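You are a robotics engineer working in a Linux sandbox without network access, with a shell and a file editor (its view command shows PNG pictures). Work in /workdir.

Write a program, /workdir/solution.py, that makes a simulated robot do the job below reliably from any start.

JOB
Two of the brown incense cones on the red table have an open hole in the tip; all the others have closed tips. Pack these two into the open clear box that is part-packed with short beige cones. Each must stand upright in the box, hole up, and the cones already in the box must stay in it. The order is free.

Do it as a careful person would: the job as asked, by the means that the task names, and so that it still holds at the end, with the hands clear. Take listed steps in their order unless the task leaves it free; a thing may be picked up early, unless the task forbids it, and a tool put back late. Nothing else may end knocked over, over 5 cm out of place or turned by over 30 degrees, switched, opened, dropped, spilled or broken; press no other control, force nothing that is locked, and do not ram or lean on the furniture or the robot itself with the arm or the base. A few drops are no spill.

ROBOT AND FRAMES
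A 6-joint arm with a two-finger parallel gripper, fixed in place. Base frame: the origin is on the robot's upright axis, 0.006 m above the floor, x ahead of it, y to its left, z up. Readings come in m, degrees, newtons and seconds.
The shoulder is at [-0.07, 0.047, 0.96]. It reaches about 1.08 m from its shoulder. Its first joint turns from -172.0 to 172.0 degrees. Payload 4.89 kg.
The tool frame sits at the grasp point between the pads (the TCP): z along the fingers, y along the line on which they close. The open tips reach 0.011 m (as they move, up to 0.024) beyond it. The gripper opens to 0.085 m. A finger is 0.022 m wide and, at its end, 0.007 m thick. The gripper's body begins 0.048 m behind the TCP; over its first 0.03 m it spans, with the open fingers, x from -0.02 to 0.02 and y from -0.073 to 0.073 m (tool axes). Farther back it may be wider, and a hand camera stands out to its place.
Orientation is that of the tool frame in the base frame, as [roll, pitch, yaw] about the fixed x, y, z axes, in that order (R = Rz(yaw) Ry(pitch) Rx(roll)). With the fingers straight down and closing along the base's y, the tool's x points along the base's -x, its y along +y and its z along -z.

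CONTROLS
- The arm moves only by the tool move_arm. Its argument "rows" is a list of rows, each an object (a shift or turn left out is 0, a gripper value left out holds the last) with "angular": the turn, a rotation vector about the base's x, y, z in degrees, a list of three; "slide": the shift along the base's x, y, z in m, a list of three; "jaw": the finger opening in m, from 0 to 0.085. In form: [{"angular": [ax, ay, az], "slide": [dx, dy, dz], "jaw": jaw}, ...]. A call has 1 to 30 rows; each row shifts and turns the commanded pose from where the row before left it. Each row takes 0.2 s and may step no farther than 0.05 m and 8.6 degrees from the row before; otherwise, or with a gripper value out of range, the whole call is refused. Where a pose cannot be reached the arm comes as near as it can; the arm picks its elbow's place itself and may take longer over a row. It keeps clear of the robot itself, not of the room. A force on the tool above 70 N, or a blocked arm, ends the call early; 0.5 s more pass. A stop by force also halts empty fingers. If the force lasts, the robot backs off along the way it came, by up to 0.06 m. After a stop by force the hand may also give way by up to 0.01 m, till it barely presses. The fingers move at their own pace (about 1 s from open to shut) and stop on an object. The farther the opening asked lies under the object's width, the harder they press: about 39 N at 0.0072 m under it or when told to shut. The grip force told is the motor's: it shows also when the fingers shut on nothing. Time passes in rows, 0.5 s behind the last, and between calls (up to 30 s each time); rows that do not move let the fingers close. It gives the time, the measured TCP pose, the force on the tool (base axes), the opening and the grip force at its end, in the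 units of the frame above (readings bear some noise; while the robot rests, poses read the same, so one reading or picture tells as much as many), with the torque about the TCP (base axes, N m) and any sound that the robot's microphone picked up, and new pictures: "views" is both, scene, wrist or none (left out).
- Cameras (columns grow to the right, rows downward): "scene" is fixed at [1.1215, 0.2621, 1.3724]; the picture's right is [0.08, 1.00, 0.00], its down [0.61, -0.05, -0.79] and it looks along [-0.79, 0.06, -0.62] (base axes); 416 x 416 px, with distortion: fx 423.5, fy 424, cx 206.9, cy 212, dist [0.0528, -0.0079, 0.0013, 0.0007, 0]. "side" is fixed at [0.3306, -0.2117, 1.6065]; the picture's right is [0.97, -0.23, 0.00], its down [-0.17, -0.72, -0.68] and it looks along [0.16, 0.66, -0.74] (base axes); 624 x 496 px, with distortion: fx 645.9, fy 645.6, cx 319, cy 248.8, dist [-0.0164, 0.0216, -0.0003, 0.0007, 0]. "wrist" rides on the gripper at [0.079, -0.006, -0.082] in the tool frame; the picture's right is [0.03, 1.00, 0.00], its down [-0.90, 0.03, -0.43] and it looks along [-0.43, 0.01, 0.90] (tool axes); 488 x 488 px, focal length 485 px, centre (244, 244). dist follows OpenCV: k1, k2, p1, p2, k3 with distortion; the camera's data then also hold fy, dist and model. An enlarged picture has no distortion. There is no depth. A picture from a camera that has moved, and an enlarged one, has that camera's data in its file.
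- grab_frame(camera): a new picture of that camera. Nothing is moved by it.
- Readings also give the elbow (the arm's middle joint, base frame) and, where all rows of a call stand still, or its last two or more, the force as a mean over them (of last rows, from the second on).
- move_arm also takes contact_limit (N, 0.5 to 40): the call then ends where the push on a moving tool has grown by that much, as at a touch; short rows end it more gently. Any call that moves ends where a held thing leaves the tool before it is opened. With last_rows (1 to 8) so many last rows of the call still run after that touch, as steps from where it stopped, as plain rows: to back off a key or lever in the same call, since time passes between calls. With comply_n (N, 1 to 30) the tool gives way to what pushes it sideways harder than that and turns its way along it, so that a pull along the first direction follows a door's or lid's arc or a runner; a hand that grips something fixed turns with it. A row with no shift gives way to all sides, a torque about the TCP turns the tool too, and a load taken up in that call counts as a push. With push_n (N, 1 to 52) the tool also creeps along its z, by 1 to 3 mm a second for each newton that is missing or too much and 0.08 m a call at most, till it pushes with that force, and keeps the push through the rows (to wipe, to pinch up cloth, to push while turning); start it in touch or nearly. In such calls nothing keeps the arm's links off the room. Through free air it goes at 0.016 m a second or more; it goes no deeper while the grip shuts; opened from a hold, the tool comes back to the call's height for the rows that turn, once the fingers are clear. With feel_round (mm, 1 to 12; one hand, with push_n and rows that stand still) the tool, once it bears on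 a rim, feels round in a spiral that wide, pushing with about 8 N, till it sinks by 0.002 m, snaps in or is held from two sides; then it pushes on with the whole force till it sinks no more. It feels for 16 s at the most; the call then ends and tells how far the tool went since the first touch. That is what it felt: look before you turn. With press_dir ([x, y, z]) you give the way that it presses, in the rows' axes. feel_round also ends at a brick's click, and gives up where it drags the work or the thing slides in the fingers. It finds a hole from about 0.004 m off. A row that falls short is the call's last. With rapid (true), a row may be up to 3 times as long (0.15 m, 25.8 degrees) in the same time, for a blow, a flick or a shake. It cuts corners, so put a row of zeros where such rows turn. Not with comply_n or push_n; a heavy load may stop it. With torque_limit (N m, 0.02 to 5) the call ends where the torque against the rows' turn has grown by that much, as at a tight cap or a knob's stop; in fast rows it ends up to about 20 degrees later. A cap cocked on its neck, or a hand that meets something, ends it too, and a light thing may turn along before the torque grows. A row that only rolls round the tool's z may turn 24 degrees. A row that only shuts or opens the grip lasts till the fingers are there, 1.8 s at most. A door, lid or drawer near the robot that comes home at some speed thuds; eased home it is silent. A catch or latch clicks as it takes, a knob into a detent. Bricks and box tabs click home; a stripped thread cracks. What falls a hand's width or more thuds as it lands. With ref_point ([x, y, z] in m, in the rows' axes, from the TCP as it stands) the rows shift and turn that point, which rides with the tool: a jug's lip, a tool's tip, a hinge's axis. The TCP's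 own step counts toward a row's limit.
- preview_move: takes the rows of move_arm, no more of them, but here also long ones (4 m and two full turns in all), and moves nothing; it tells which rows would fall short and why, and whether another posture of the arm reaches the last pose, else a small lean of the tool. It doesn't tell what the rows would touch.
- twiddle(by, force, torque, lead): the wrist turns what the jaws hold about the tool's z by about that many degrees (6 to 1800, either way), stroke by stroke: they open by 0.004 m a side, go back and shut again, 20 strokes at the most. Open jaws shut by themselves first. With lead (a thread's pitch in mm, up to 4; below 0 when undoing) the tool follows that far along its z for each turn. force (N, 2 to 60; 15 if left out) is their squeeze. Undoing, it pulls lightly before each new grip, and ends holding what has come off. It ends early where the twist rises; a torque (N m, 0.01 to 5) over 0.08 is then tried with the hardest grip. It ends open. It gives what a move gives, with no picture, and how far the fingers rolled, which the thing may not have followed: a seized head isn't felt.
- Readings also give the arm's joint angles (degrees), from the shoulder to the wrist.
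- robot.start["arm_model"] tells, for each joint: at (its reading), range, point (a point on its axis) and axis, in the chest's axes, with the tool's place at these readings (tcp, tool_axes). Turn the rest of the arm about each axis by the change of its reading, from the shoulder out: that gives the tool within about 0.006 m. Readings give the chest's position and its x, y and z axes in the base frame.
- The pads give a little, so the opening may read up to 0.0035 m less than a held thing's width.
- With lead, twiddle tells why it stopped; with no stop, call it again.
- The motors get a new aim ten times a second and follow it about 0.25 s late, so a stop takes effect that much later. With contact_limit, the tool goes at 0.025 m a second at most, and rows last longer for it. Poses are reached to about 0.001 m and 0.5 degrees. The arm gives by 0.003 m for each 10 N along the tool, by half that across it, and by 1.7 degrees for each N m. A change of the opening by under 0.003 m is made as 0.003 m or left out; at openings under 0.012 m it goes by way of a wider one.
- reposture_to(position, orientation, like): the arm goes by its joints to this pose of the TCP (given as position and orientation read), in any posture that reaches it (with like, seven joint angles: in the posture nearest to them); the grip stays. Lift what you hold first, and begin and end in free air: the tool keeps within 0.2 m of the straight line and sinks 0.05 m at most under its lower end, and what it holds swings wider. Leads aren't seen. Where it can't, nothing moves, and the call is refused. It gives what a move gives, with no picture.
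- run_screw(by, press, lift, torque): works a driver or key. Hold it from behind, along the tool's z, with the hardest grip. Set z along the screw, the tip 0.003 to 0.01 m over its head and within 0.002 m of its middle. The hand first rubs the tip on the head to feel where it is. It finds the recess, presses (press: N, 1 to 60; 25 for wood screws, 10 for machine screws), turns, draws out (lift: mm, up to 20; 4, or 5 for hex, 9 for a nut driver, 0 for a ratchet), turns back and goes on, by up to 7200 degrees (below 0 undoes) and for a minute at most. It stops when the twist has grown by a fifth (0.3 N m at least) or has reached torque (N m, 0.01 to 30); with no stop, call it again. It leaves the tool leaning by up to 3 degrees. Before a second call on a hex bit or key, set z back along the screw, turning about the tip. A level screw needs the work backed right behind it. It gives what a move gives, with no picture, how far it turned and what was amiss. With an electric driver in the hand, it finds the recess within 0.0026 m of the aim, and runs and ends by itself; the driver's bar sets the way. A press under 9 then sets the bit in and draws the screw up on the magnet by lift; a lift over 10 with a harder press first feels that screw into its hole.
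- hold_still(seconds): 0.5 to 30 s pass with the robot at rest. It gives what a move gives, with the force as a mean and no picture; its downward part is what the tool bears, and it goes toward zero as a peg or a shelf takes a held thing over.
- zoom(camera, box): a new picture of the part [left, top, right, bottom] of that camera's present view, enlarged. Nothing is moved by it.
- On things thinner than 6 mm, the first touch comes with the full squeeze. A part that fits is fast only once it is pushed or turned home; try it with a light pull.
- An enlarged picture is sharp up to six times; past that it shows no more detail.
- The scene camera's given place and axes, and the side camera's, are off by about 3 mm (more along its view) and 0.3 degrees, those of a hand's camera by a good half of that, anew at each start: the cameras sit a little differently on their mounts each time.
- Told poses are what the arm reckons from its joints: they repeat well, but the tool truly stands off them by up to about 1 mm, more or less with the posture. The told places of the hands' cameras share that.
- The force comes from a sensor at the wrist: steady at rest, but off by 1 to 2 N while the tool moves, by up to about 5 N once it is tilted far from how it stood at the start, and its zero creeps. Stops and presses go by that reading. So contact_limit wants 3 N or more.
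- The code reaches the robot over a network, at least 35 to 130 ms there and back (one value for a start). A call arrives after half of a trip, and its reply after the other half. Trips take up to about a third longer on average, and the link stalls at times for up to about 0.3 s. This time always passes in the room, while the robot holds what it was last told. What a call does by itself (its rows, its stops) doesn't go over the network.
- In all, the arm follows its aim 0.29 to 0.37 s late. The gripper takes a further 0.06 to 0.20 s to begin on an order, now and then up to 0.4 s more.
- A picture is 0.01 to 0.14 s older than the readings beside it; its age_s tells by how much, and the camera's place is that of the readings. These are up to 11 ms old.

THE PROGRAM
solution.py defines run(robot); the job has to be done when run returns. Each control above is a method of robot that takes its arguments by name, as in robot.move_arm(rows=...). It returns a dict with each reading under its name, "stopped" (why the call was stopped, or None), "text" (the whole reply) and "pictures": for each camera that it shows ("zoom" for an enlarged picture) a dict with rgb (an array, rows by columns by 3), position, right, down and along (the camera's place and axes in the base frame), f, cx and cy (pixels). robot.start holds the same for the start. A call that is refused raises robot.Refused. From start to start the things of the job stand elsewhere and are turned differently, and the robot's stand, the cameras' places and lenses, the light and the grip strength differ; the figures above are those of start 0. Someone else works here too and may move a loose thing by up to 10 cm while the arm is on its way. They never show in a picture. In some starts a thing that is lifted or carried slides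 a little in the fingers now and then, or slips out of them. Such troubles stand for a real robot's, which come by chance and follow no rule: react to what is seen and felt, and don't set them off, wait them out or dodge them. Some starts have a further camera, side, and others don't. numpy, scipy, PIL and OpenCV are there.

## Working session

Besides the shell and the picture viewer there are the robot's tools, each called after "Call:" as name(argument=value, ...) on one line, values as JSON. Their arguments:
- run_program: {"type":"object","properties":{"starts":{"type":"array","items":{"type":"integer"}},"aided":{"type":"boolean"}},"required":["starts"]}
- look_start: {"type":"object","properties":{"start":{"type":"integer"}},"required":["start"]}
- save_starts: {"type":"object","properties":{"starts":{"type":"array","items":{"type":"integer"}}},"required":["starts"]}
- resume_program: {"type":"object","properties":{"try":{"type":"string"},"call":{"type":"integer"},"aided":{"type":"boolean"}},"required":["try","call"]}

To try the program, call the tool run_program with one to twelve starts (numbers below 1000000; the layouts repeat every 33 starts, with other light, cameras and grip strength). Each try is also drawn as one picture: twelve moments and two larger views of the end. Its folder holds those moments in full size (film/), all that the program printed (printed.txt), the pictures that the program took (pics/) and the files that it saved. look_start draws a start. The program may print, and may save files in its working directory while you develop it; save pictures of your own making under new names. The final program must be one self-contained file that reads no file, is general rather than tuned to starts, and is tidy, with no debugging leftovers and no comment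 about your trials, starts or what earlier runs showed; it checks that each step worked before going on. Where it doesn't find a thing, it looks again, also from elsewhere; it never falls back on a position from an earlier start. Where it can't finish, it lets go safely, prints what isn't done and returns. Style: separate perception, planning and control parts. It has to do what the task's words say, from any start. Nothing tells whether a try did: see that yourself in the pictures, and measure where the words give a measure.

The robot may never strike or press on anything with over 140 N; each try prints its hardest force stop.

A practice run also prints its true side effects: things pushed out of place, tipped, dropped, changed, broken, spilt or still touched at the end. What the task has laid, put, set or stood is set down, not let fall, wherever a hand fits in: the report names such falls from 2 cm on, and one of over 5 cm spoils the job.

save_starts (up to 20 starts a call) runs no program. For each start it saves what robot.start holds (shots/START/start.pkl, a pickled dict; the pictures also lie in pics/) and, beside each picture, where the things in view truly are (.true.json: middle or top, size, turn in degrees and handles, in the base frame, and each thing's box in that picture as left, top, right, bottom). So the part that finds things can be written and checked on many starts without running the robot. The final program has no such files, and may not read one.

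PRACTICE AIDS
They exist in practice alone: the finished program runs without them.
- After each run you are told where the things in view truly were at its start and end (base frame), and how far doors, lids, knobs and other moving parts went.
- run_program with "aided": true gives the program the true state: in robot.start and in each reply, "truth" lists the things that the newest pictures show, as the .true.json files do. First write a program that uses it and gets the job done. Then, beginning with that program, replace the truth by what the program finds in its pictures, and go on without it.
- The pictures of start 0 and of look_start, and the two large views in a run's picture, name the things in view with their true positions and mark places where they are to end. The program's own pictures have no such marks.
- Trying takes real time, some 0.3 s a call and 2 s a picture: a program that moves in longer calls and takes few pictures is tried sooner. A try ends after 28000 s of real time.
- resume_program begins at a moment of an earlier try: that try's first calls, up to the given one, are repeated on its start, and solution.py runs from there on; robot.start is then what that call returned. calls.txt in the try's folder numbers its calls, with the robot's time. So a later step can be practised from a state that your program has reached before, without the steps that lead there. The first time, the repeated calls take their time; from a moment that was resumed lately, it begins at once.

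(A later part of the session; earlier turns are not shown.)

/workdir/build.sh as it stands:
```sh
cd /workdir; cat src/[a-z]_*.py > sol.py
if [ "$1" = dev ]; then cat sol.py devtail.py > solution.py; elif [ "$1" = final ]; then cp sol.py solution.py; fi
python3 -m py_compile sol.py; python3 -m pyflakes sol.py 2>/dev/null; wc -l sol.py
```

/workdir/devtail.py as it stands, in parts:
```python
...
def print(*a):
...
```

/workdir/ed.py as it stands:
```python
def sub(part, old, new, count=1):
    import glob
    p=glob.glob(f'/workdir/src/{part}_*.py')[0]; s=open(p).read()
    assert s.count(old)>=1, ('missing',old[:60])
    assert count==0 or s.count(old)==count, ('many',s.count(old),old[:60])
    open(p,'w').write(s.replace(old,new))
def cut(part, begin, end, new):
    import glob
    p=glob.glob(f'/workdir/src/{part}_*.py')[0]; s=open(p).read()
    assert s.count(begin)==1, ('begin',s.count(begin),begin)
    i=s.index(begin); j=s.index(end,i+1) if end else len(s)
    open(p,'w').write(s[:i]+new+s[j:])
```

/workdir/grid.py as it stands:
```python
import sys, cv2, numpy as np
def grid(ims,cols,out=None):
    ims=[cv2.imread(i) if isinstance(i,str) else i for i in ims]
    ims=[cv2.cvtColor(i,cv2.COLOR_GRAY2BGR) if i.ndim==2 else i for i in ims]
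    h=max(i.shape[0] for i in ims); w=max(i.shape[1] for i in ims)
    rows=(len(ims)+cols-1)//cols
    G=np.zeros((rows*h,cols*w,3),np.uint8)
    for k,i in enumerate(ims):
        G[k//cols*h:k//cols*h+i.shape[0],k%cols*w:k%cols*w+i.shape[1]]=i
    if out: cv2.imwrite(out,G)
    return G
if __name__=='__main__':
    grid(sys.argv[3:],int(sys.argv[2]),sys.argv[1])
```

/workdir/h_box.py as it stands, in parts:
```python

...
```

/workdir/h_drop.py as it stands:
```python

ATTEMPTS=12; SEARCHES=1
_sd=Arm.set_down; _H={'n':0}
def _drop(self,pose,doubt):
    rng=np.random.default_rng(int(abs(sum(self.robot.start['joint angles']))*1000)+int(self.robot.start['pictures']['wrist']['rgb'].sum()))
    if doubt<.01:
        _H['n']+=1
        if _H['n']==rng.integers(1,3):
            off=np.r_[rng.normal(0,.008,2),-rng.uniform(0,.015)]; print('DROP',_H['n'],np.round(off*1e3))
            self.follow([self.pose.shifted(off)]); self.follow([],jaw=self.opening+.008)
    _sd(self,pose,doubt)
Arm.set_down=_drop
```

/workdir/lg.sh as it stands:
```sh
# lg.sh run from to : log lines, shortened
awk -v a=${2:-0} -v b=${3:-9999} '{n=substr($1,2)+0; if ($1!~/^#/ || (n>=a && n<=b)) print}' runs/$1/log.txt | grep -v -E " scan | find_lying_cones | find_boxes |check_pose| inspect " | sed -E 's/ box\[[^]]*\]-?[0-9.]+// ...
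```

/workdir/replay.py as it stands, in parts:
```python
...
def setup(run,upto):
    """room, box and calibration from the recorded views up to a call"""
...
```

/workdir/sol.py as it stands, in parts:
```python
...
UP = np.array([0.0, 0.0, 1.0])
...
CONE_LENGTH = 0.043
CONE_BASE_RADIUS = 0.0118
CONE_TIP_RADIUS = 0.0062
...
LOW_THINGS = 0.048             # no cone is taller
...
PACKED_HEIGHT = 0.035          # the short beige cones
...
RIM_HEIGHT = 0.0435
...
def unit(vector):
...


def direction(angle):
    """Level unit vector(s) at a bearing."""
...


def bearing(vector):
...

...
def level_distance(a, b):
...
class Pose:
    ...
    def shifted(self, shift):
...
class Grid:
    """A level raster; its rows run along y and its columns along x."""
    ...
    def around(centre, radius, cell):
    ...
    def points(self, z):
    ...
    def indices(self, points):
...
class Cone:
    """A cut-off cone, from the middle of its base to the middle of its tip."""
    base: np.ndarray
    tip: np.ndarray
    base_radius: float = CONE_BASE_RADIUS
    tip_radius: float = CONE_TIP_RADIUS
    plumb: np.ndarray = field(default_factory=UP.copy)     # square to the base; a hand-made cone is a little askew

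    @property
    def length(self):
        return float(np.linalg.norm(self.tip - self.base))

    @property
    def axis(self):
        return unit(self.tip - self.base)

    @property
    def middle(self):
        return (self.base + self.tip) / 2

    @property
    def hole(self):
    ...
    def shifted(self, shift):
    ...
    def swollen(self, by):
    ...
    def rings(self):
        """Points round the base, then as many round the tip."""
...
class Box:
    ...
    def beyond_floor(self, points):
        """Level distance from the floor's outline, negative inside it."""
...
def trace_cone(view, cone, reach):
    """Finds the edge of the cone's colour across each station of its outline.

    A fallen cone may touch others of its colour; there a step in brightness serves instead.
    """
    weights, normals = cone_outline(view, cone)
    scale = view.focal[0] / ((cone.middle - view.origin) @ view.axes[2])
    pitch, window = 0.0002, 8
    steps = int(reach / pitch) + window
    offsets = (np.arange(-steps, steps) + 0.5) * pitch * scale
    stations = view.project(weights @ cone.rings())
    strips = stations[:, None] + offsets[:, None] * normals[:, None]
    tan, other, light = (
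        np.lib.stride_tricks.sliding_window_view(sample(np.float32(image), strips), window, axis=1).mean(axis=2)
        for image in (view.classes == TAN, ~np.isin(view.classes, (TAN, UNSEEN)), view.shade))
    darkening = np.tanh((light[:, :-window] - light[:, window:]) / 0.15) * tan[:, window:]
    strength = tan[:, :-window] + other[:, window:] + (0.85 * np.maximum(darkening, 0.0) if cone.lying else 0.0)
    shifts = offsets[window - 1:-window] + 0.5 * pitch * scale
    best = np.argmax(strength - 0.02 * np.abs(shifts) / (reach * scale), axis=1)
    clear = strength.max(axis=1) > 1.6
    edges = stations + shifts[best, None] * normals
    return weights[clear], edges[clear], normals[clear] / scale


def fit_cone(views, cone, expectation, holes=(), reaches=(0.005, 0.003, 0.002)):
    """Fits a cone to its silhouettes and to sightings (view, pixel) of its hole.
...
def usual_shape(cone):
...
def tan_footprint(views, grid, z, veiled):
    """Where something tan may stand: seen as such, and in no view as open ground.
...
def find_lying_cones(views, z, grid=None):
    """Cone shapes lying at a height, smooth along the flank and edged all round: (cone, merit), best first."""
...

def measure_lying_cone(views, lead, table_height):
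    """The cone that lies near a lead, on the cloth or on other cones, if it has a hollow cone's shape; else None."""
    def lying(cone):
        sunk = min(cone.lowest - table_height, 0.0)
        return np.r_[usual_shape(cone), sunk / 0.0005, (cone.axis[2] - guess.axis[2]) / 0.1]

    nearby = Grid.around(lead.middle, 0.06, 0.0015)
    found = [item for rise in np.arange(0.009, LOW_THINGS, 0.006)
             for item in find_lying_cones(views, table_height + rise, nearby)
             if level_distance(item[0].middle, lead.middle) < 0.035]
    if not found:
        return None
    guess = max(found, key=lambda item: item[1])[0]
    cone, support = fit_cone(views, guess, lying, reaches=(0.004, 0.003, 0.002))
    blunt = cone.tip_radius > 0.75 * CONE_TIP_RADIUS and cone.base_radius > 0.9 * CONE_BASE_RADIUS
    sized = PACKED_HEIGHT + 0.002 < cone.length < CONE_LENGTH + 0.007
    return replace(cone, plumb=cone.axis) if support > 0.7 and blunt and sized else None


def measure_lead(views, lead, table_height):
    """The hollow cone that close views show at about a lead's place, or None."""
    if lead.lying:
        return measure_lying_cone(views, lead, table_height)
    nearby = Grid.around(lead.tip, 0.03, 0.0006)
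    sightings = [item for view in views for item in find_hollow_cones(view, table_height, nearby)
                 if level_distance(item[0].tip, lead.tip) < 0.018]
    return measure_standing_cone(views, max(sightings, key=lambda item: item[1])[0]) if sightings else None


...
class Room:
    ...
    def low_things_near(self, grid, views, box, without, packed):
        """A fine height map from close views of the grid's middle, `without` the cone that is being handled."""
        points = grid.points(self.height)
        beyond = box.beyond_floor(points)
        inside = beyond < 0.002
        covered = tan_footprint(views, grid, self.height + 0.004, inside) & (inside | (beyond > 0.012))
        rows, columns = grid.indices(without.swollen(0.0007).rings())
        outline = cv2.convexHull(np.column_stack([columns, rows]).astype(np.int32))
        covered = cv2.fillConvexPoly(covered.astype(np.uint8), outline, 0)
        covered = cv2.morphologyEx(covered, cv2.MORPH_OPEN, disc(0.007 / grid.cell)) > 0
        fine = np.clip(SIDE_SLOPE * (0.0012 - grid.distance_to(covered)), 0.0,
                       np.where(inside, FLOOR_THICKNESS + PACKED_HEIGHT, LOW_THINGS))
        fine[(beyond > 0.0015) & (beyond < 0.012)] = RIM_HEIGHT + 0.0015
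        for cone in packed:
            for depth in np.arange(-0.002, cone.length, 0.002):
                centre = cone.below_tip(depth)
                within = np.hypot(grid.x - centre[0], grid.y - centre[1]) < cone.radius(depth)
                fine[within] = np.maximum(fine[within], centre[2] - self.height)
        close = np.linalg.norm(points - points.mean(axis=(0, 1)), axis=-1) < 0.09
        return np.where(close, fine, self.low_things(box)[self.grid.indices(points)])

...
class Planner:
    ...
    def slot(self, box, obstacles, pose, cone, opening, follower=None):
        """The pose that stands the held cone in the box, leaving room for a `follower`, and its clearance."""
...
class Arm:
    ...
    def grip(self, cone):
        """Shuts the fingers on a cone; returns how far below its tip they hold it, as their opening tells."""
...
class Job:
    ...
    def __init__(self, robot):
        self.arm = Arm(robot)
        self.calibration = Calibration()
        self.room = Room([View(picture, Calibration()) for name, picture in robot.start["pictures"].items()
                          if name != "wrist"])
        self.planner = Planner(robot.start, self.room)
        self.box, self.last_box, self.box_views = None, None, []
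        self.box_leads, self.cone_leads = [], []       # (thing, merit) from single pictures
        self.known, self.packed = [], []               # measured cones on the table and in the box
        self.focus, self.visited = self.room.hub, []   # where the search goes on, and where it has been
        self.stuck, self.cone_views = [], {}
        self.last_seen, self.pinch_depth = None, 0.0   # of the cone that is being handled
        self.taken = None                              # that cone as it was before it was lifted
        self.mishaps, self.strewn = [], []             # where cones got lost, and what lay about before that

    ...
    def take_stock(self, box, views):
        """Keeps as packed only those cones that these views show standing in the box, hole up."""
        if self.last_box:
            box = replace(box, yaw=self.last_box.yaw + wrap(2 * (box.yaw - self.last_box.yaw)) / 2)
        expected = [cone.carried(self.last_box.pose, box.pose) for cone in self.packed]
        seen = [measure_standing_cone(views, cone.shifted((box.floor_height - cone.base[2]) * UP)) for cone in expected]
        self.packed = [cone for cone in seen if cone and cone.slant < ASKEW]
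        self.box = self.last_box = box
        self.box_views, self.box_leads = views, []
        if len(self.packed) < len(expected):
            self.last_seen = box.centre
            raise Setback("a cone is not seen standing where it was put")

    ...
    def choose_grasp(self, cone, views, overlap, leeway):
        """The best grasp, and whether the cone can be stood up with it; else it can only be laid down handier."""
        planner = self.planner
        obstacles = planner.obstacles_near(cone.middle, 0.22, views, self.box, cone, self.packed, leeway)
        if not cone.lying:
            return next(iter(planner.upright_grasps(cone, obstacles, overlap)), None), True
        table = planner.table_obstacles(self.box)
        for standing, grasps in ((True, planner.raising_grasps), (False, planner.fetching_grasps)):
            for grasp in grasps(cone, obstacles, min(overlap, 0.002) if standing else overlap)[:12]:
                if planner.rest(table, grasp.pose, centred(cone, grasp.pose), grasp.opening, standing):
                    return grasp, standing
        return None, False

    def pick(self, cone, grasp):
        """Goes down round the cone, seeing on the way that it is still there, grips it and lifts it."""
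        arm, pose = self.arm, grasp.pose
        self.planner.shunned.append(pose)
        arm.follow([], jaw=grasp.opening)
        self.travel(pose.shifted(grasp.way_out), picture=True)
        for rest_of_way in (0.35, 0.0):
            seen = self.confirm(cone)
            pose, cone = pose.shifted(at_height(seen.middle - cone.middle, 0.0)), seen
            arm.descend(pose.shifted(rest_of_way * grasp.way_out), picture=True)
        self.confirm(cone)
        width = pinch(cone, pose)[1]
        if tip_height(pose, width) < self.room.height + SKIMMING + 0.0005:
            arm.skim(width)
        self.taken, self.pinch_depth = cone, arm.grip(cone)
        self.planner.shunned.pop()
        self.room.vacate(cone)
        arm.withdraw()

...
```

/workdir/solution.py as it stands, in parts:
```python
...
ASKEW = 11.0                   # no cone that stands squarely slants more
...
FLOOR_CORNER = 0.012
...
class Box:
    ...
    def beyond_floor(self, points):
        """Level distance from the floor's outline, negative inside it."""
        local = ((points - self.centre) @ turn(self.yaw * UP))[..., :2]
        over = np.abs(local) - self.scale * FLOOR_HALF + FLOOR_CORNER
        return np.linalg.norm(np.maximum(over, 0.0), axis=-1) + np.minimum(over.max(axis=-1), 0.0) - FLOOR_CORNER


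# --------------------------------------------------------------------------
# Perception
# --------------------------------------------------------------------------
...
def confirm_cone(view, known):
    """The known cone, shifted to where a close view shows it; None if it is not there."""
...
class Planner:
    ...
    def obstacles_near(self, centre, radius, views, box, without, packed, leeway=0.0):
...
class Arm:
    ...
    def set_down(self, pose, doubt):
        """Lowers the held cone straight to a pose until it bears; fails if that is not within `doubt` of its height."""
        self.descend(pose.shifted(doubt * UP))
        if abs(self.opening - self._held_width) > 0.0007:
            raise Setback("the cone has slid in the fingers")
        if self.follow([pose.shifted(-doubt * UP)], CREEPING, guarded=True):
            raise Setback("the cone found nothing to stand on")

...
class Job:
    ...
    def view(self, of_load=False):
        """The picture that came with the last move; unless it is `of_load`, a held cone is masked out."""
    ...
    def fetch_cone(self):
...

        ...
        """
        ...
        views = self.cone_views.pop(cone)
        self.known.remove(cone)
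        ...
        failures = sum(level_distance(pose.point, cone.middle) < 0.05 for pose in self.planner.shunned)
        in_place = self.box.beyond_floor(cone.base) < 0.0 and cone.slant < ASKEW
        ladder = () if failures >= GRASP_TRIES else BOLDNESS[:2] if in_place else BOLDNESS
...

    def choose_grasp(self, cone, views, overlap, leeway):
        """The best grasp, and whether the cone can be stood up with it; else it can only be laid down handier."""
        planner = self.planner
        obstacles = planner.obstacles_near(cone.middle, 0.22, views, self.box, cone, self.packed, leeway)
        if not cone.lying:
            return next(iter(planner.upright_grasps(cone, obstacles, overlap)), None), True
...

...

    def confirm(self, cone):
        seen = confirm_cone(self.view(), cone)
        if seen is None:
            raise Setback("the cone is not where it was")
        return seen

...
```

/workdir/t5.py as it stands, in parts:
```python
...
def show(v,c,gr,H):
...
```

View /workdir/my/g.png

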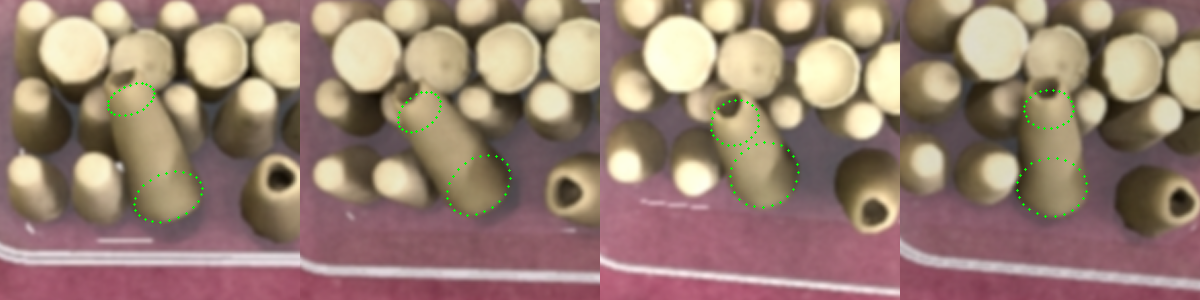

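```bash
cd /workdir && cat > e1.py <<'E'
from ed import *
cut('b','def measure_lying_cone(','def measure_lead(','''def fit_fallen_cone(views, guess, table_height):
    """The cone that lies or leans about like the guess, if it has a hollow cone's shape; else None."""
    def fallen(cone):
        sunk = min(cone.lowest - table_height, 0.0)
        return np.r_[usual_shape(cone), sunk / 0.0005, (cone.axis[2] - guess.axis[2]) / 0.1]

    cone, support = fit_cone(views, guess, fallen, reaches=(0.004, 0.003, 0.002))
    blunt = cone.tip_radius > 0.75 * CONE_TIP_RADIUS and cone.base_radius > 0.9 * CONE_BASE_RADIUS
    sized = PACKED_HEIGHT + 0.002 < cone.length < CONE_LENGTH + 0.007
    return replace(cone, plumb=cone.axis) if support > 0.7 and blunt and sized and cone.fallen else None


def measure_lying_cone(views, lead, table_height):
    """The hollow cone that lies near a lead, on the cloth or on other cones, or is propped up there; else None."""
    nearby = Grid.around(lead.middle, 0.06, 0.0015)
    found = [item for rise in np.arange(0.009, LOW_THINGS, 0.006)
             for item in find_lying_cones(views, table_height + rise, nearby)
             if level_distance(item[0].middle, lead.middle) < 0.035]
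    if found and (cone := fit_fallen_cone(views, max(found, key=lambda item: item[1])[0], table_height)):
        return cone
    half = CONE_LENGTH / 2 * unit(direction(bearing(lead.axis)) + 0.5 * UP)
    propped = Cone(lead.middle - half, lead.middle + half)
    return fit_fallen_cone(views, propped.shifted((table_height - propped.lowest) * UP), table_height)


''')
sub('b',"if cone.lying else 0.0)","if cone.fallen else 0.0)")
sub('a','''    @property
    def lying(self):''','''    @property
    def fallen(self):
        return self.slant > 25.0

    @property
    def lying(self):''')
sub('b','''`without` the cone that is being handled."""''','''`without` some cones that they show.

        The box's wall is thickened away from that middle, so that no grasp takes it between the fingers.
        """''')
sub('b','''        rows, columns = grid.indices(without.swollen(0.0007).rings())
        outline = cv2.convexHull(np.column_stack([columns, rows]).astype(np.int32))
        covered = cv2.fillConvexPoly(covered.astype(np.uint8), outline, 0)
''','''        for cone in without:
            rows, columns = grid.indices(cone.swollen(0.0007).rings())
            cv2.fillConvexPoly(covered, cv2.convexHull(np.column_stack([columns, rows]).astype(np.int32)), 0)
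''')
sub('b',"        covered = tan_footprint(views, grid, self.height + 0.004, inside) & (inside | (beyond > 0.012))\n","        covered = np.uint8(tan_footprint(views, grid, self.height + 0.004, inside) & (inside | (beyond > 0.012)))\n")
sub('b',"        fine[(beyond > 0.0015) & (beyond < 0.012)] = RIM_HEIGHT + 0.0015\n","""        inner, outer = (0.0015, 0.03) if box.beyond_floor(middle) < 0.005 else (-0.016, 0.012)
        fine[(beyond > inner) & (beyond < outer)] = RIM_HEIGHT + 0.0015
""")
sub('b',"        beyond = box.beyond_floor(points)\n        inside","        middle, beyond = points.mean(axis=(0, 1)), box.beyond_floor(points)\n        inside")
sub('b',"np.linalg.norm(points - points.mean(axis=(0, 1)), axis=-1) < 0.09","np.linalg.norm(points - middle, axis=-1) < 0.09")
sub('e',"views, self.box, cone, self.packed, leeway)","views, self.box, [cone], self.packed, leeway)")
sub('e',"        self.taken = None                              # that cone as it was before it was lifted\n","        self.taken = []                                # cones as they stood, if lifted since the box was last seen\n")
sub('e',"        self.taken, self.pinch_depth = cone, arm.grip(cone)\n","        self.pinch_depth = arm.grip(cone)\n        self.taken.append(cone)\n")
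sub('e',"        self.box_views, self.box_leads = views, []\n","        self.box_views, self.box_leads, self.taken = views, [], []\n")
E
python3 e1.py; sh build.sh; cat > t9.py <<'E'
from replay import *
import re,sys,glob
for d in sorted(sum([glob.glob('runs/'+a+'*/rec.pkl') for a in sys.argv[1:]],[])):
    run=d.split('/')[1]; L=open(f'runs/{run}/log.txt').read().split('\n'); todo=[]
    for k,l in enumerate(L):
        if ' inspect ' in l:
            q=re.search(r'b=(\[.*?\]) d=(\[.*?\])',l); b=np.array(eval(q[1]))/1e3; c=S.Cone(b,b+np.array(eval(q[2]))/1e3)
            if c.lying: todo.append((int(l.split()[0][1:]),c,L[k-1]))
    if not todo: continue
    try: st,rec,V,box,room,pl=setup(run,20)
    except Exception as e: print(run,'skip'); continue
    best=[]
    for n,lead,prev in todo:
        vs=[V[i] for i in sorted(V) if i<=n][-4:]; H=room.height
        half=S.CONE_LENGTH/2*S.unit(S.direction(S.bearing(lead.axis))+.5*S.UP); g=S.Cone(lead.middle-half,lead.middle+half)
        log=[]; f=S.fit_cone
        def ff(*a,**k): r=f(*a,**k); log.append(r); return r
        S.fit_cone=ff; c=S.fit_fallen_cone(vs,g.shifted((H-g.lowest)*S.UP),H); S.fit_cone=f
        if '-> None' in prev:
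            best.append(round(log[0][1],2))
            if c or log[0][1]>.66: k=log[0][0]; print('  ',run,n,'ACCEPT' if c else 'rej',round(log[0][1],2),round(k.slant),np.round(k.middle*1e3),np.array([k.length,k.base_radius,k.tip_radius])*1e3,prev.split('TRUE')[-1].split('box')[0] if c else '')
    print(run,len(todo),sorted(best)[-3:],flush=True)
E
python3 t9.py 029 030 031 > my/a.txt & python3 t9.py 018 019 > my/b.txt; wait; cat my/a.txt my/b.txt
```

```text
1969 sol.py
029_start18 5 []
029_start30 1 []
029_start31 5 []
029_start9 2 []
   030_start4 36 rej 0.91 96 [833. 235. 769.] [35.3 11.6  5.8] 
   030_start4 50 rej 0.97 97 [833. 235. 768.] [35.  11.7  5.8] 
   030_start4 66 rej 0.72 86 [851. 369. 771.] [34.9 11.3  5.5] 
   030_start4 103 rej 0.93 95 [833. 235. 769.] [35.  11.6  5.8] 
030_start4 7 [0.91, 0.93, 0.97]
   031_start12 51 ACCEPT 1.0 40 [678. 178. 788.] [38.3 11.6  6.8]  [425, 480, 788]t0 [678, 177, 790]t37 
031_start12 2 [0.33, 1.0]
031_start24 9 []
   031_start27 56 ACCEPT 0.85 39 [627. 327. 783.] [38.7 11.1  6.9]  [629, 330, 784]t42 [643, 289, 779]t0 
031_start27 1 [0.85]
018_start10 3 []
018_start20 9 []
018_start26 3 [0.26, 0.42]
018_start8 4 []
019_start22 2 []
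019_start23 2 []
   019_start29 225 rej 0.95 89 [985. 498. 763.] [33.9 11.6  6.1] 
019_start29 21 [0.45, 0.49, 0.95]
019_start3 13 []
```

```bash
cd /workdir && grep -n "def fit_fallen_cone\|def fallen\|self.taken" src/*.py && sh build.sh dev && cat h_drop.py >> solution.py && python3 -c "import solution" && echo ok
```

```text
src/a_geometry.py:246:    def fallen(self):
src/b_perception.py:358:def fit_fallen_cone(views, guess, table_height):
src/b_perception.py:360:    def fallen(cone):
src/e_job.py:29:        self.taken = []                                # cones as they stood, if lifted since the box was last seen
src/e_job.py:175:        self.box_views, self.box_leads, self.taken = views, [], []
src/e_job.py:271:        self.taken.append(cone)
src/e_job.py:304:        content = self.planner.obstacles_near(self.box.centre, 0.12, self.box_views, self.box, self.taken, self.packed)
1969 sol.py
ok
```

Call:
run_program(starts=[2,24,27], aided=true)

```text
start 2: the program ran to its end; ended at 434 s after 171 calls; force stops 0; side effects: none; picture: runs/032_start2/film.png
truly, at the start (base frame, m): dark hollow-tipped incense cone middle [0.595, 0.695, 0.78], turned 39.0 degrees; open box top [0.67, 0.182, 0.762], turned -51.0 degrees; dark hollow-tipped incense cone middle [0.377, 0.489, 0.783], turned 118.0 degrees; mottled tan incense cone middle [0.539, 0.365, 0.776], turned -51.0 degrees; mottled tan incense cone middle [0.531, 0.386, 0.776], turned -51.0 degrees; mottled tan incense cone middle [0.571, 0.341, 0.781], turned -51.0 degrees; mottled tan incense cone middle [0.56, 0.362, 0.776], turned -51.0 degrees; mottled tan incense cone middle [0.539, 0.407, 0.781], turned -51.0 degrees; mottled tan incense cone middle [0.554, 0.39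, 0.776], turned -51.0 degrees; mottled tan incense cone middle [0.583, 0.361, 0.781], turned -51.0 degrees; mottled tan incense cone middle [0.525, 0.426, 0.776], turned -51.0 degrees; mottled tan incense cone middle [0.573, 0.38, 0.776], turned -51.0 degrees; mottled tan incense cone middle [0.596, 0.342, 0.778], turned -51.0 degrees; mottled tan incense cone middle [0.561, 0.411, 0.776], turned -51.0 degrees; mottled tan incense cone middle [0.61, 0.323, 0.778], turned -51.0 degrees; mottled tan incense cone middle [0.548, 0.429, 0.776], turned -51.0 degrees
truly, at the end (base frame, m): dark hollow-tipped incense cone middle [0.67, 0.143, 0.782], turned -12.0 degrees; open box top [0.67, 0.182, 0.762], turned -51.0 degrees; dark hollow-tipped incense cone middle [0.648, 0.165, 0.785], turned 73.0 degrees; short incense cone middle [0.662, 0.214, 0.782], turned -50.0 degrees; short incense cone middle [0.674, 0.198, 0.776], turned -51.0 degrees; short incense cone middle [0.688, 0.181, 0.778], turned -51.0 degrees; short incense cone middle [0.663, 0.23, 0.779], turned -50.0 degrees; short incense cone middle [0.677, 0.213, 0.778], turned -51.0 degrees; short incense cone middle [0.691, 0.198, 0.776], turned -51.0 degrees; short incense cone middle [0.701, 0.166, 0.778], turned -51.0 degrees; part-packed cone box middle [0.67, 0.182, 0.782], turned -51.0 degrees; short incense cone middle [0.644, 0.216, 0.776], turned -51.0 degrees; short incense cone middle [0.657, 0.198, 0.776], turned -50.0 degrees; short incense cone middle [0.704, 0.181, 0.775], turned -51.0 degrees; short incense cone middle [0.671, 0.182, 0.777], turned -50.0 degrees; short incense cone middle [0.685, 0.165, 0.779], turned -51.0 degrees
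DROP 2 [ -4.  -1. -15.] slip moved moved met met moved moved met met DONE

start 24: the program ran to its end; ended at 237 s after 88 calls; force stops 0; side effects: none; picture: runs/032_start24/film.png
truly, at the start (base frame, m): dark hollow-tipped incense cone middle [0.458, 0.496, 0.776], turned -44.0 degrees; open box top [0.694, 0.265, 0.758], turned -56.0 degrees; dark hollow-tipped incense cone middle [0.36, 0.671, 0.779], turned -23.0 degrees; pale slim incense cone middle [0.439, 0.58, 0.775], turned -52.0 degrees; pale slim incense cone middle [0.413, 0.623, 0.774], turned -48.0 degrees; pale slim incense cone middle [0.395, 0.644, 0.777], turned -48.0 degrees; pale slim incense cone middle [0.437, 0.611, 0.775], turned -48.0 degrees; pale slim incense cone middle [0.465, 0.587, 0.775], turned -48.0 degrees; mottled tan incense cone middle [0.529, 0.395, 0.772], turned -92.0 degrees; pale slim incense cone middle [0.492, 0.562, 0.776], turned -25.0 degrees; mottled tan incense cone middle [0.524, 0.496, 0.772], turned -48.0 degrees; pale slim incense cone middle [0.433, 0.632, 0.774], turned -48.0 degrees; mottled tan incense cone middle [0.541, 0.437, 0.772], turned -48.0 degrees; pale slim incense cone middle [0.417, 0.646, 0.774], turned -48.0 degrees; mottled tan incense cone middle [0.539, 0.479, 0.778], turned -48.0 degrees; pale slim incense cone middle [0.454, 0.629, 0.774], turned -48.0 degrees
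truly, at the end (base frame, m): dark hollow-tipped incense cone middle [0.686, 0.226, 0.778], turned -56.0 degrees; open box top [0.693, 0.264, 0.758], turned -57.0 degrees; dark hollow-tipped incense cone middle [0.671, 0.248, 0.781], turned -71.0 degrees; short incense cone middle [0.687, 0.297, 0.778], turned -55.0 degrees; short incense cone middle [0.69, 0.313, 0.775], turned -55.0 degrees; short incense cone middle [0.698, 0.28, 0.773], turned -57.0 degrees; short incense cone middle [0.703, 0.295, 0.775], turned -57.0 degrees; short incense cone middle [0.67, 0.301, 0.773], turned -57.0 degrees; short incense cone middle [0.71, 0.262, 0.775], turned -57.0 degrees; short incense cone middle [0.681, 0.282, 0.772], turned -55.0 degrees; part-packed cone box middle [0.693, 0.264, 0.779], turned -57.0 degrees; short incense cone middle [0.715, 0.278, 0.773], turned -57.0 degrees; short incense cone middle [0.652, 0.289, 0.773], turned -56.0 degrees; short incense cone middle [0.662, 0.27, 0.775], turned -56.0 degrees; short incense cone middle [0.694, 0.265, 0.774], turned -56.0 degrees; short incense cone middle [0.722, 0.246, 0.775], turned -56.0 degrees
DROP 2 [ -8.   5. -13.] slip Setback: the cone found nothing to stand on. Setback: the cone found nothing to stand on. Setback: the cone found nothing to stand on. DONE

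start 27: the program ran to its end; ended at 253 s after 93 calls; force stops 0; side effects: none; picture: runs/032_start27/film.png
truly, at the start (base frame, m): dark hollow-tipped incense cone middle [0.342, 0.524, 0.777], turned 56.0 degrees; open box top [0.641, 0.33, 0.759], turned -50.0 degrees; dark hollow-tipped incense cone middle [0.529, 0.744, 0.78], turned -101.0 degrees; pale slim incense cone middle [0.324, 0.667, 0.778], turned -45.0 degrees; pale slim incense cone middle [0.339, 0.59, 0.776], turned -13.0 degrees; pale slim incense cone middle [0.344, 0.647, 0.775], turned -45.0 degrees; pale slim incense cone middle [0.346, 0.67, 0.775], turned -45.0 degrees; pale slim incense cone middle [0.343, 0.692, 0.775], turned -45.0 degrees; clear box lid middle [0.328, 0.8, 0.81], turned -44.0 degrees; clear box lid middle [0.329, 0.8, 0.806], turned -44.0 degrees; pale slim incense cone middle [0.363, 0.657, 0.775], turned -45.0 degrees; pale slim incense cone middle [0.368, 0.636, 0.776], turned -45.0 degrees; clear box lid middle [0.329, 0.8, 0.802], turned -44.0 degrees; clear box lid middle [0.328, 0.8, 0.798], turned -43.0 degrees; pale slim incense cone middle [0.364, 0.683, 0.775], turned -45.0 degrees; clear box lid middle [0.329, 0.8, 0.794], turned -44.0 degrees
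truly, at the end (base frame, m): dark hollow-tipped incense cone middle [0.643, 0.289, 0.779], turned 40.0 degrees; open box top [0.641, 0.33, 0.759], turned -50.0 degrees; dark hollow-tipped incense cone middle [0.625, 0.314, 0.782], turned 71.0 degrees; short incense cone middle [0.632, 0.362, 0.78], turned -49.0 degrees; short incense cone middle [0.633, 0.378, 0.776], turned -49.0 degrees; short incense cone middle [0.645, 0.346, 0.774], turned -50.0 degrees; short incense cone middle [0.648, 0.361, 0.776], turned -50.0 degrees; short incense cone middle [0.615, 0.364, 0.774], turned -50.0 degrees; short incense cone middle [0.659, 0.33, 0.776], turned -50.0 degrees; short incense cone middle [0.628, 0.346, 0.773], turned -49.0 degrees; part-packed cone box middle [0.641, 0.33, 0.78], turned -50.0 degrees; short incense cone middle [0.662, 0.346, 0.774], turned -50.0 degrees; mottled tan incense cone middle [0.622, 0.459, 0.779], turned -45.0 degrees; short incense cone middle [0.598, 0.35, 0.774], turned -50.0 degrees; short incense cone middle [0.609, 0.332, 0.776], turned -50.0 degrees; short incense cone middle [0.643, 0.331, 0.775], turned -49.0 degrees
moved DROP 2 [-5.  2. -8.] slip Setback: the box is not where it was. DONE
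```

```bash
cd /workdir && sh lg.sh 032_start24 44 90 200 | grep -v -E "lying_cone -> None|recover"; echo; sh lg.sh 032_start27 60 90 200 | grep -v -E "lying_cone -> None|recover|confirm"
```

```text
#44 fit_box -> [Box([694.8,265.5,759.1] -56.2 1.000),[0.698]] TRUE [673,248,849]t0 [688,227,778]t0
PRINT DROP 2 [ -8. 5. -13.]
PRINT Setback: the cone has slipped out of the fingers.
#52 fit_box -> [Box([694.5,265.7,759.1] -56.3 1.000),[0.979,1.0,1.0,1.0]] TRUE [673,250,781]t0 [688,227,778]t0
#52 standing_cone -> Cone(b=[688.3,226.8,759.5] d=[4.0,1.1,36.4] r=11.5/7.0) TRUE [673,250,781]t0 [688,227,778]t0
#56 standing_cone -> Cone(b=[673.1,250.5,758.1] d=[1.6,-0.2,45.4] r=11.0/6.6) TRUE [673,250,781]t0 [688,227,778]t0
#56 _fitting -> [Grasp(Pose([675,250,818] h=33 tilt=0/0) o=23) +676] 
#58 confirm_cone -> Cone(b=[675.8,252.0,758.1] d=[1.6,-0.0,45.4] r=11.2/6.7) TRUE [673,250,781]t0 [688,227,778]t0
#59 confirm_cone -> Cone(b=[677.0,252.9,758.1] d=[1.4,0.2,45.4] r=11.4/6.8) TRUE [673,250,781]t0 [688,227,778]t0
#60 confirm_cone -> Cone(b=[677.5,252.4,758.1] d=[1.3,0.4,45.4] r=11.5/6.8) TRUE [673,250,781]t0 [688,227,778]t0
#61 t 171.9 [0.679,0.2534,0.8192] jaw 0.0 w 0.014 31.0 F [0.0,-0.2,0.0] []
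#62 slot -> [Pose([676,250,820] h=34 tilt=0/0),0.0023] 
#63 held_cone [Cone(b=[705.2,320.3,827.1] d=[1.4,0.2,45.4] r=11.4/6.8),0.0085] -> Cone(b=[704.5,320.0,822.7] d=[1.3,-0.2,45.4] r=11.8/6.7) TRUE [688,227,778]t0 [701,318,850]t1
#63 slot -> [Pose([677,251,825] h=34 tilt=0/0),0.0020] 
#64 fit_box -> [Box([695.1,265.7,759.1] -56.2 1.000),[0.656]] TRUE [672,248,855]t1 [688,227,778]t0
PRINT Setback: the cone found nothing to stand on.
#67 slot -> [Pose([677,251,825] h=34 tilt=0/0),0.0020] 
#68 held_cone [Cone(b=[704.8,320.1,827.3] d=[1.3,-0.2,45.4] r=11.8/6.7),0.0085] -> Cone(b=[705.4,320.1,827.2] d=[0.7,-0.5,45.4] r=12.1/6.7) TRUE [687,226,778]t0 [702,318,855]t1
#68 slot -> [Pose([676,251,825] h=34 tilt=0/0),0.0017] 
#69 fit_box -> [Box([693.8,265.0,759.1] -56.5 1.000),[0.688]] TRUE [671,247,855]t1 [687,226,778]t0
PRINT Setback: the cone found nothing to stand on.
#72 slot -> [Pose([676,251,825] h=34 tilt=0/0),0.0017] 
#73 held_cone [Cone(b=[704.6,320.3,827.0] d=[0.7,-0.5,45.4] r=12.1/6.7),0.0085] -> Cone(b=[704.5,321.0,827.0] d=[0.7,-1.3,45.3] r=12.3/6.7) TRUE [687,226,778]t0 [701,318,855]t1
#73 slot -> [Pose([676,250,825] h=34 tilt=0/0),0.0015] 
#74 fit_box -> [Box([693.5,264.8,759.1] -56.5 1.000),[0.677]] TRUE [671,247,855]t1 [687,226,778]t0
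PRINT Setback: the cone found nothing to stand on.
#77 slot -> [Pose([676,250,825] h=34 tilt=0/0),0.0015] 
#78 held_cone [Cone(b=[695.6,321.1,826.9] d=[0.7,-1.3,45.3] r=12.3/6.7),0.0085] -> Cone(b=[696.0,320.6,826.8] d=[0.4,-1.1,45.3] r=12.4/6.8) TRUE [686,226,778]t0 [692,318,855]t1
#78 slot -> [Pose([676,250,825] h=34 tilt=0/0),0.0014] 
#79 fit_box -> [Box([693.2,264.6,759.1] -56.5 1.000),[0.667]] TRUE [671,248,855]t1 [686,226,778]t0
#81 t 223.7 [0.6775,0.2517,0.8192] jaw None w 0.014 31.2 F [-0.3,-0.1,0.3] row 14: touch
#88 fit_box -> [Box([692.8,264.3,759.1] -56.6 1.000),[0.979,1.0,1.0,1.0]] TRUE [671,248,781]t0 [686,226,778]t0
#88 standing_cone -> Cone(b=[686.4,225.5,759.6] d=[4.0,1.2,36.6] r=11.5/7.0) TRUE [671,248,781]t0 [686,226,778]t0
#88 standing_cone -> Cone(b=[671.2,248.5,759.8] d=[1.7,0.5,44.1] r=11.3/6.5) TRUE [671,248,781]t0 [686,226,778]t0
PRINT Both hollow cones stand in the box,hole up.
END 237.2 [671,248,781]t0 [686,226,778]t0

PRINT Setback: the cone is not where it was.
PRINT DROP 2 [-5. 2. -8.]
PRINT Setback: the cone has slipped out of the fingers.
#62 fit_box -> [Box([641.3,329.2,758.7] -50.1 0.996),[0.958,0.958,0.969,0.958]] TRUE [630,310,782]t0 [643,289,779]t0
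#62 standing_cone -> Cone(b=[643.1,288.3,759.1] d=[-1.4,4.9,41.9] r=11.4/6.6) TRUE [630,310,782]t0 [643,289,779]t0
#66 standing_cone -> Cone(b=[629.8,309.5,757.5] d=[-0.6,0.2,45.7] r=11.0/6.6) TRUE [630,310,782]t0 [643,289,779]t0
#66 _fitting -> [Grasp(Pose([631,326,812] h=84 tilt=52/0) o=23) +40] 
#72 t 189.8 [0.6318,0.3263,0.8113] jaw 0.0 w 0.0141 39.8 F [-0.8,-0.1,1.5] []
#73 slot -> [Pose([631,325,812] h=64 tilt=52/0),0.0009] 
#74 held_cone [Cone(b=[625.0,300.3,825.6] d=[-0.1,0.8,45.7] r=11.3/6.4),0.0105] -> Cone(b=[625.1,299.6,825.3] d=[-0.2,0.8,45.7] r=11.3/6.4) TRUE [625,300,850]t1 [643,289,779]t0
#74 slot -> [Pose([632,326,813] h=64 tilt=52/0),0.0011] 
#75 fit_box -> [Box([641.8,329.7,758.7] -50.1 0.996),[0.167]] TRUE [626,310,850]t1 [643,289,779]t0
PRINT Setback: the box is not where it was.
#82 fit_box -> [Box([641.4,329.1,758.7] -50.4 0.998),[0.938,0.573,0.781,0.896,0.781,0.615,0.656]] TRUE [599,304,942]t52 [643,289,779]t0
#82 standing_cone -> Cone(b=[643.3,287.7,759.7] d=[-1.1,4.3,38.2] r=11.4/7.1) TRUE [599,304,942]t52 [643,289,779]t0
#82 slot -> [Pose([634,325,813] h=56 tilt=52/-0),0.0012] 
#83 held_cone [Cone(b=[606.0,302.7,825.8] d=[-0.1,0.6,45.7] r=11.3/6.4),0.0105] -> Cone(b=[605.9,302.4,825.6] d=[-0.4,0.7,45.7] r=11.3/6.3) TRUE [606,303,851]t1 [643,289,779]t0
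#83 slot -> [Pose([635,325,813] h=56 tilt=52/-0),0.0015] 
#84 fit_box -> [Box([642.2,329.5,758.7] -50.5 0.998),[0.229]] TRUE [626,313,851]t1 [643,289,779]t0
#86 t 239.4 [0.6355,0.3278,0.8115] jaw None w 0.0141 39.4 F [-1.1,-0.6,1.9] row 11: touch
PRINT Both hollow cones stand in the box,hole up.
END 252.6 [625,314,782]t0 [643,289,779]t0
```

```bash
cd /workdir && sh lg.sh 032_start2 44 150 170 | grep -v -E "lying_cone -> None|recover|confirm_cone -> Cone|_fitting -> \[\]| rest "
```

```text
PRINT DROP 2 [ -4. -1. -15.]
PRINT Setback: the cone has slipped out of the fingers.
#51 fit_box -> [Box([670.1,181.5,761.0] -51.2 0.990),[1.0,1.0,1.0,1.0]] TRUE [650,165,785]t0 [669,143,782]t0
#51 standing_cone -> Cone(b=[668.9,142.8,761.6] d=[2.1,3.8,38.8] r=11.4/6.9) TRUE [650,165,785]t0 [669,143,782]t0
#55 standing_cone -> Cone(b=[649.5,165.3,760.2] d=[-0.2,0.7,44.6] r=10.9/6.5) TRUE [650,165,785]t0 [669,143,782]t0
#55 _fitting -> [Grasp(Pose([649,166,820] h=41 tilt=0/0) o=31) +320] 
#58 confirm_cone -> None TRUE [650,165,785]t0 [669,143,782]t0
PRINT Setback: the cone is not where it was.
#65 standing_cone -> Cone(b=[649.5,165.4,760.1] d=[-0.2,0.8,44.6] r=10.9/6.6) TRUE [650,165,785]t0 [669,143,782]t0
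#65 _fitting -> [Grasp(Pose([648,165,819] h=48 tilt=-4/0) o=31) +292] 
#68 confirm_cone -> None TRUE [650,165,785]t0 [669,143,782]t0
PRINT Setback: the cone is not where it was.
#75 standing_cone -> Cone(b=[649.5,165.3,760.1] d=[-0.3,0.8,44.4] r=10.9/6.6) TRUE [650,165,785]t0 [669,143,782]t0
#75 _fitting -> [Grasp(Pose([648,165,819] h=-132 tilt=4/0) o=31) +236] 
#79 t 209.1 [0.6481,0.1632,0.8245] jaw None w 0.0316 0.0 F [-0.4,0.2,0.2] row 6: touch
PRINT Setback: the hand met something on its way down.
#86 standing_cone -> Cone(b=[649.7,165.5,760.0] d=[-0.3,0.7,44.9] r=10.9/6.6) TRUE [650,165,785]t0 [669,143,782]t0
#86 _fitting -> [Grasp(Pose([649,166,820] h=-139 tilt=0/0) o=31) +313] 
#90 t 235.9 [0.6489,0.1649,0.8233] jaw None w 0.0304 0.0 F [-0.5,-0.3,0.6] row 6: touch
PRINT Setback: the hand met something on its way down.
#97 standing_cone -> Cone(b=[649.7,165.6,759.9] d=[-0.3,0.7,45.2] r=10.9/6.5) TRUE [650,165,785]t0 [669,143,782]t0
#97 _fitting -> [Grasp(Pose([648,166,820] h=33 tilt=-4/0) o=31) +297] 
#100 confirm_cone -> None TRUE [650,165,785]t0 [669,143,782]t0
PRINT Setback: the cone is not where it was.
#107 standing_cone -> Cone(b=[649.6,165.4,760.1] d=[-0.2,0.7,44.5] r=10.9/6.6) TRUE [650,165,785]t0 [669,143,782]t0
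#107 _fitting -> [Grasp(Pose([647,164,819] h=41 tilt=-12/0) o=31) +181] 
#109 confirm_cone -> None TRUE [650,165,785]t0 [669,143,782]t0
PRINT Setback: the cone is not where it was.
#115 standing_cone -> Cone(b=[649.6,165.2,760.1] d=[-0.3,0.8,44.8] r=10.9/6.5) TRUE [650,165,785]t0 [669,143,782]t0
#115 _fitting -> [Grasp(Pose([644,161,819] h=41 tilt=-24/0) o=31) +199] 
#119 t 311.1 [0.6449,0.1621,0.819] jaw None w 0.0308 0.0 F [-0.1,0.3,-0.8] row 6: touch
PRINT Setback: the hand met something on its way down.
#126 standing_cone -> Cone(b=[649.6,165.4,760.1] d=[-0.2,0.8,44.6] r=10.9/6.5) TRUE [650,165,785]t0 [670,143,782]t0
#126 _fitting -> [Grasp(Pose([648,165,820] h=-147 tilt=4/-0) o=31) +198] 
#130 t 341.7 [0.6493,0.1656,0.8234] jaw None w 0.0316 0.0 F [0.0,0.0,0.1] row 6: touch
PRINT Setback: the hand met something on its way down.
#137 standing_cone -> Cone(b=[649.8,165.5,760.0] d=[-0.2,0.8,45.0] r=10.9/6.6) TRUE [650,165,785]t0 [670,143,782]t0
#137 _fitting -> [Grasp(Pose([647,164,820] h=-139 tilt=12/0) o=31) +201] 
#142 t 370.1 [0.6467,0.1648,0.8203] jaw 0.0 w 0.0149 27.4 F [-0.7,-0.1,0.0] []
#143 slot -> [Pose([646,164,818] h=-141 tilt=12/0),-0.0002] 
#144 held_cone [Cone(b=[578.1,265.4,827.4] d=[-0.0,0.8,44.9] r=11.1/6.3),0.0121] -> Cone(b=[579.2,264.9,825.5] d=[-0.6,2.0,44.9] r=11.1/6.1) TRUE [579,265,849]t2 [670,143
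#147 t 382.4 [0.5756,0.2648,0.8184] jaw None w 0.0149 28.3 F [-0.6,0.4,0.1] row 18: touch
PRINT Both hollow cones stand in the box,hole up.
END 434.1 [648,165,785]t0 [670,143,782]t0
```

```bash
cd /workdir && cat > t9.py <<'E'
import re,glob,numpy as np
def C(l):
    q=re.findall(r'b=(\[.*?\]) d=(\[.*?\])',l)[-1]; return np.array(eval(q[0]))+np.array(eval(q[1]))/2
D=[];T=[];B=[]
for f in sorted(glob.glob('runs/01[89]*/log.txt')+glob.glob('runs/029*/log.txt')+glob.glob('runs/03*/log.txt')):
    known=[];last=None;slot=None
    for l in open(f):
        if 'measure_standing_cone' in l and '-> Cone' in l: known.append(C(l))
        if 'confirm_cone' in l and '-> Cone' in l: last=C(l)
        if ' jaw 0.0 ' in l and last is not None:
            k=[c for c in known if np.linalg.norm(c-last)<9]
            if k: D.append((round(np.linalg.norm((k[-1]-last)[:2]),1),f[5:-8]+l.split()[0]))
            last=None
        if ' slot ' in l: slot=eval(re.search(r'Pose\((\[.*?\])',l)[1])
        if ' rest ' in l: slot=None
        if slot and ' t ' in l and 'jaw None' in l and 'stopped' in l:
            T.append(round(eval(re.search(r'(\[.*?\])',l)[1])[2]*1e3-slot[2])); slot=None
        q=re.search(r'fit_box.*\[([0-9.]+)\]\]',l)
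        if q: B.append(float(q[1]))
print(len(D),sorted(D)[-8:],np.median([d[0] for d in D])); print(np.unique(T,return_counts=True)); print(sorted(B)[:12])
E
python3 t9.py
```

```text
123 [(np.float64(1.6), '018_start26#49'), (np.float64(1.6), '019_start29#327'), (np.float64(1.6), '030_start28#26'), (np.float64(1.8), '018_start10#63'), (np.float64(1.8), '019_start32#25'), (np.float64(2.3), '018_start7#55'), (np.float64(4.0), '031_start4#55'), (np.float64(4.8), '032_start24#61')] 0.8
(array([-6, -4, -2, -1,  0,  1,  2,  3,  8, 66, 67, 68]), array([ 1,  1,  1,  4, 40, 22,  4,  1,  1,  1,  3,  3]))
[0.167, 0.219, 0.229, 0.396, 0.396, 0.417, 0.417, 0.417, 0.427, 0.427, 0.427, 0.448]
```

```bash
cd /workdir && cat > e1.py <<'E'
from ed import *
sub('e','''    def confirm(self, cone):
        seen = confirm_cone(self.view(), cone)
''','''    def confirm(self, cone):
        """The cone as the last picture shows it; one picture cannot tell that behind the box's wall."""
        seen = cone if self.box.holds(cone) else confirm_cone(self.view(), cone)
''')
sub('e',"self.box.beyond_floor(cone.base) < 0.0 and cone.slant < ASKEW","self.box.holds(cone) and cone.slant < ASKEW")
sub('e','''        planner = self.planner
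        obstacles = planner.obstacles_near(cone.middle, 0.22, views, self.box, [cone], self.packed, leeway)
''','''        planner, spared = self.planner, [other.swollen(0.002) for other in self.packed]
        obstacles = planner.obstacles_near(cone.middle, 0.22, views, self.box, [cone], spared, leeway)
''')
sub('a','''        return np.linalg.norm(np.maximum(over, 0.0), axis=-1) + np.minimum(over.max(axis=-1), 0.0) - FLOOR_CORNER
''','''        return np.linalg.norm(np.maximum(over, 0.0), axis=-1) + np.minimum(over.max(axis=-1), 0.0) - FLOOR_CORNER

    def holds(self, cone):
        return self.beyond_floor(cone.middle) < 0.0
''')
sub('d','''        """Lowers the held cone straight to a pose until it bears; fails if that is not within `doubt` of its height."""''','''        """Lowers the held cone straight to a pose until it bears; `doubt` is how far off its height may be."""''')
sub('d',"pose.shifted(-doubt * UP)]","pose.shifted(-1.5 * doubt * UP)]")
E
python3 e1.py; sh build.sh dev && cat h_box.py >> solution.py && python3 -c "import solution"
```

```text
1973 sol.py
```

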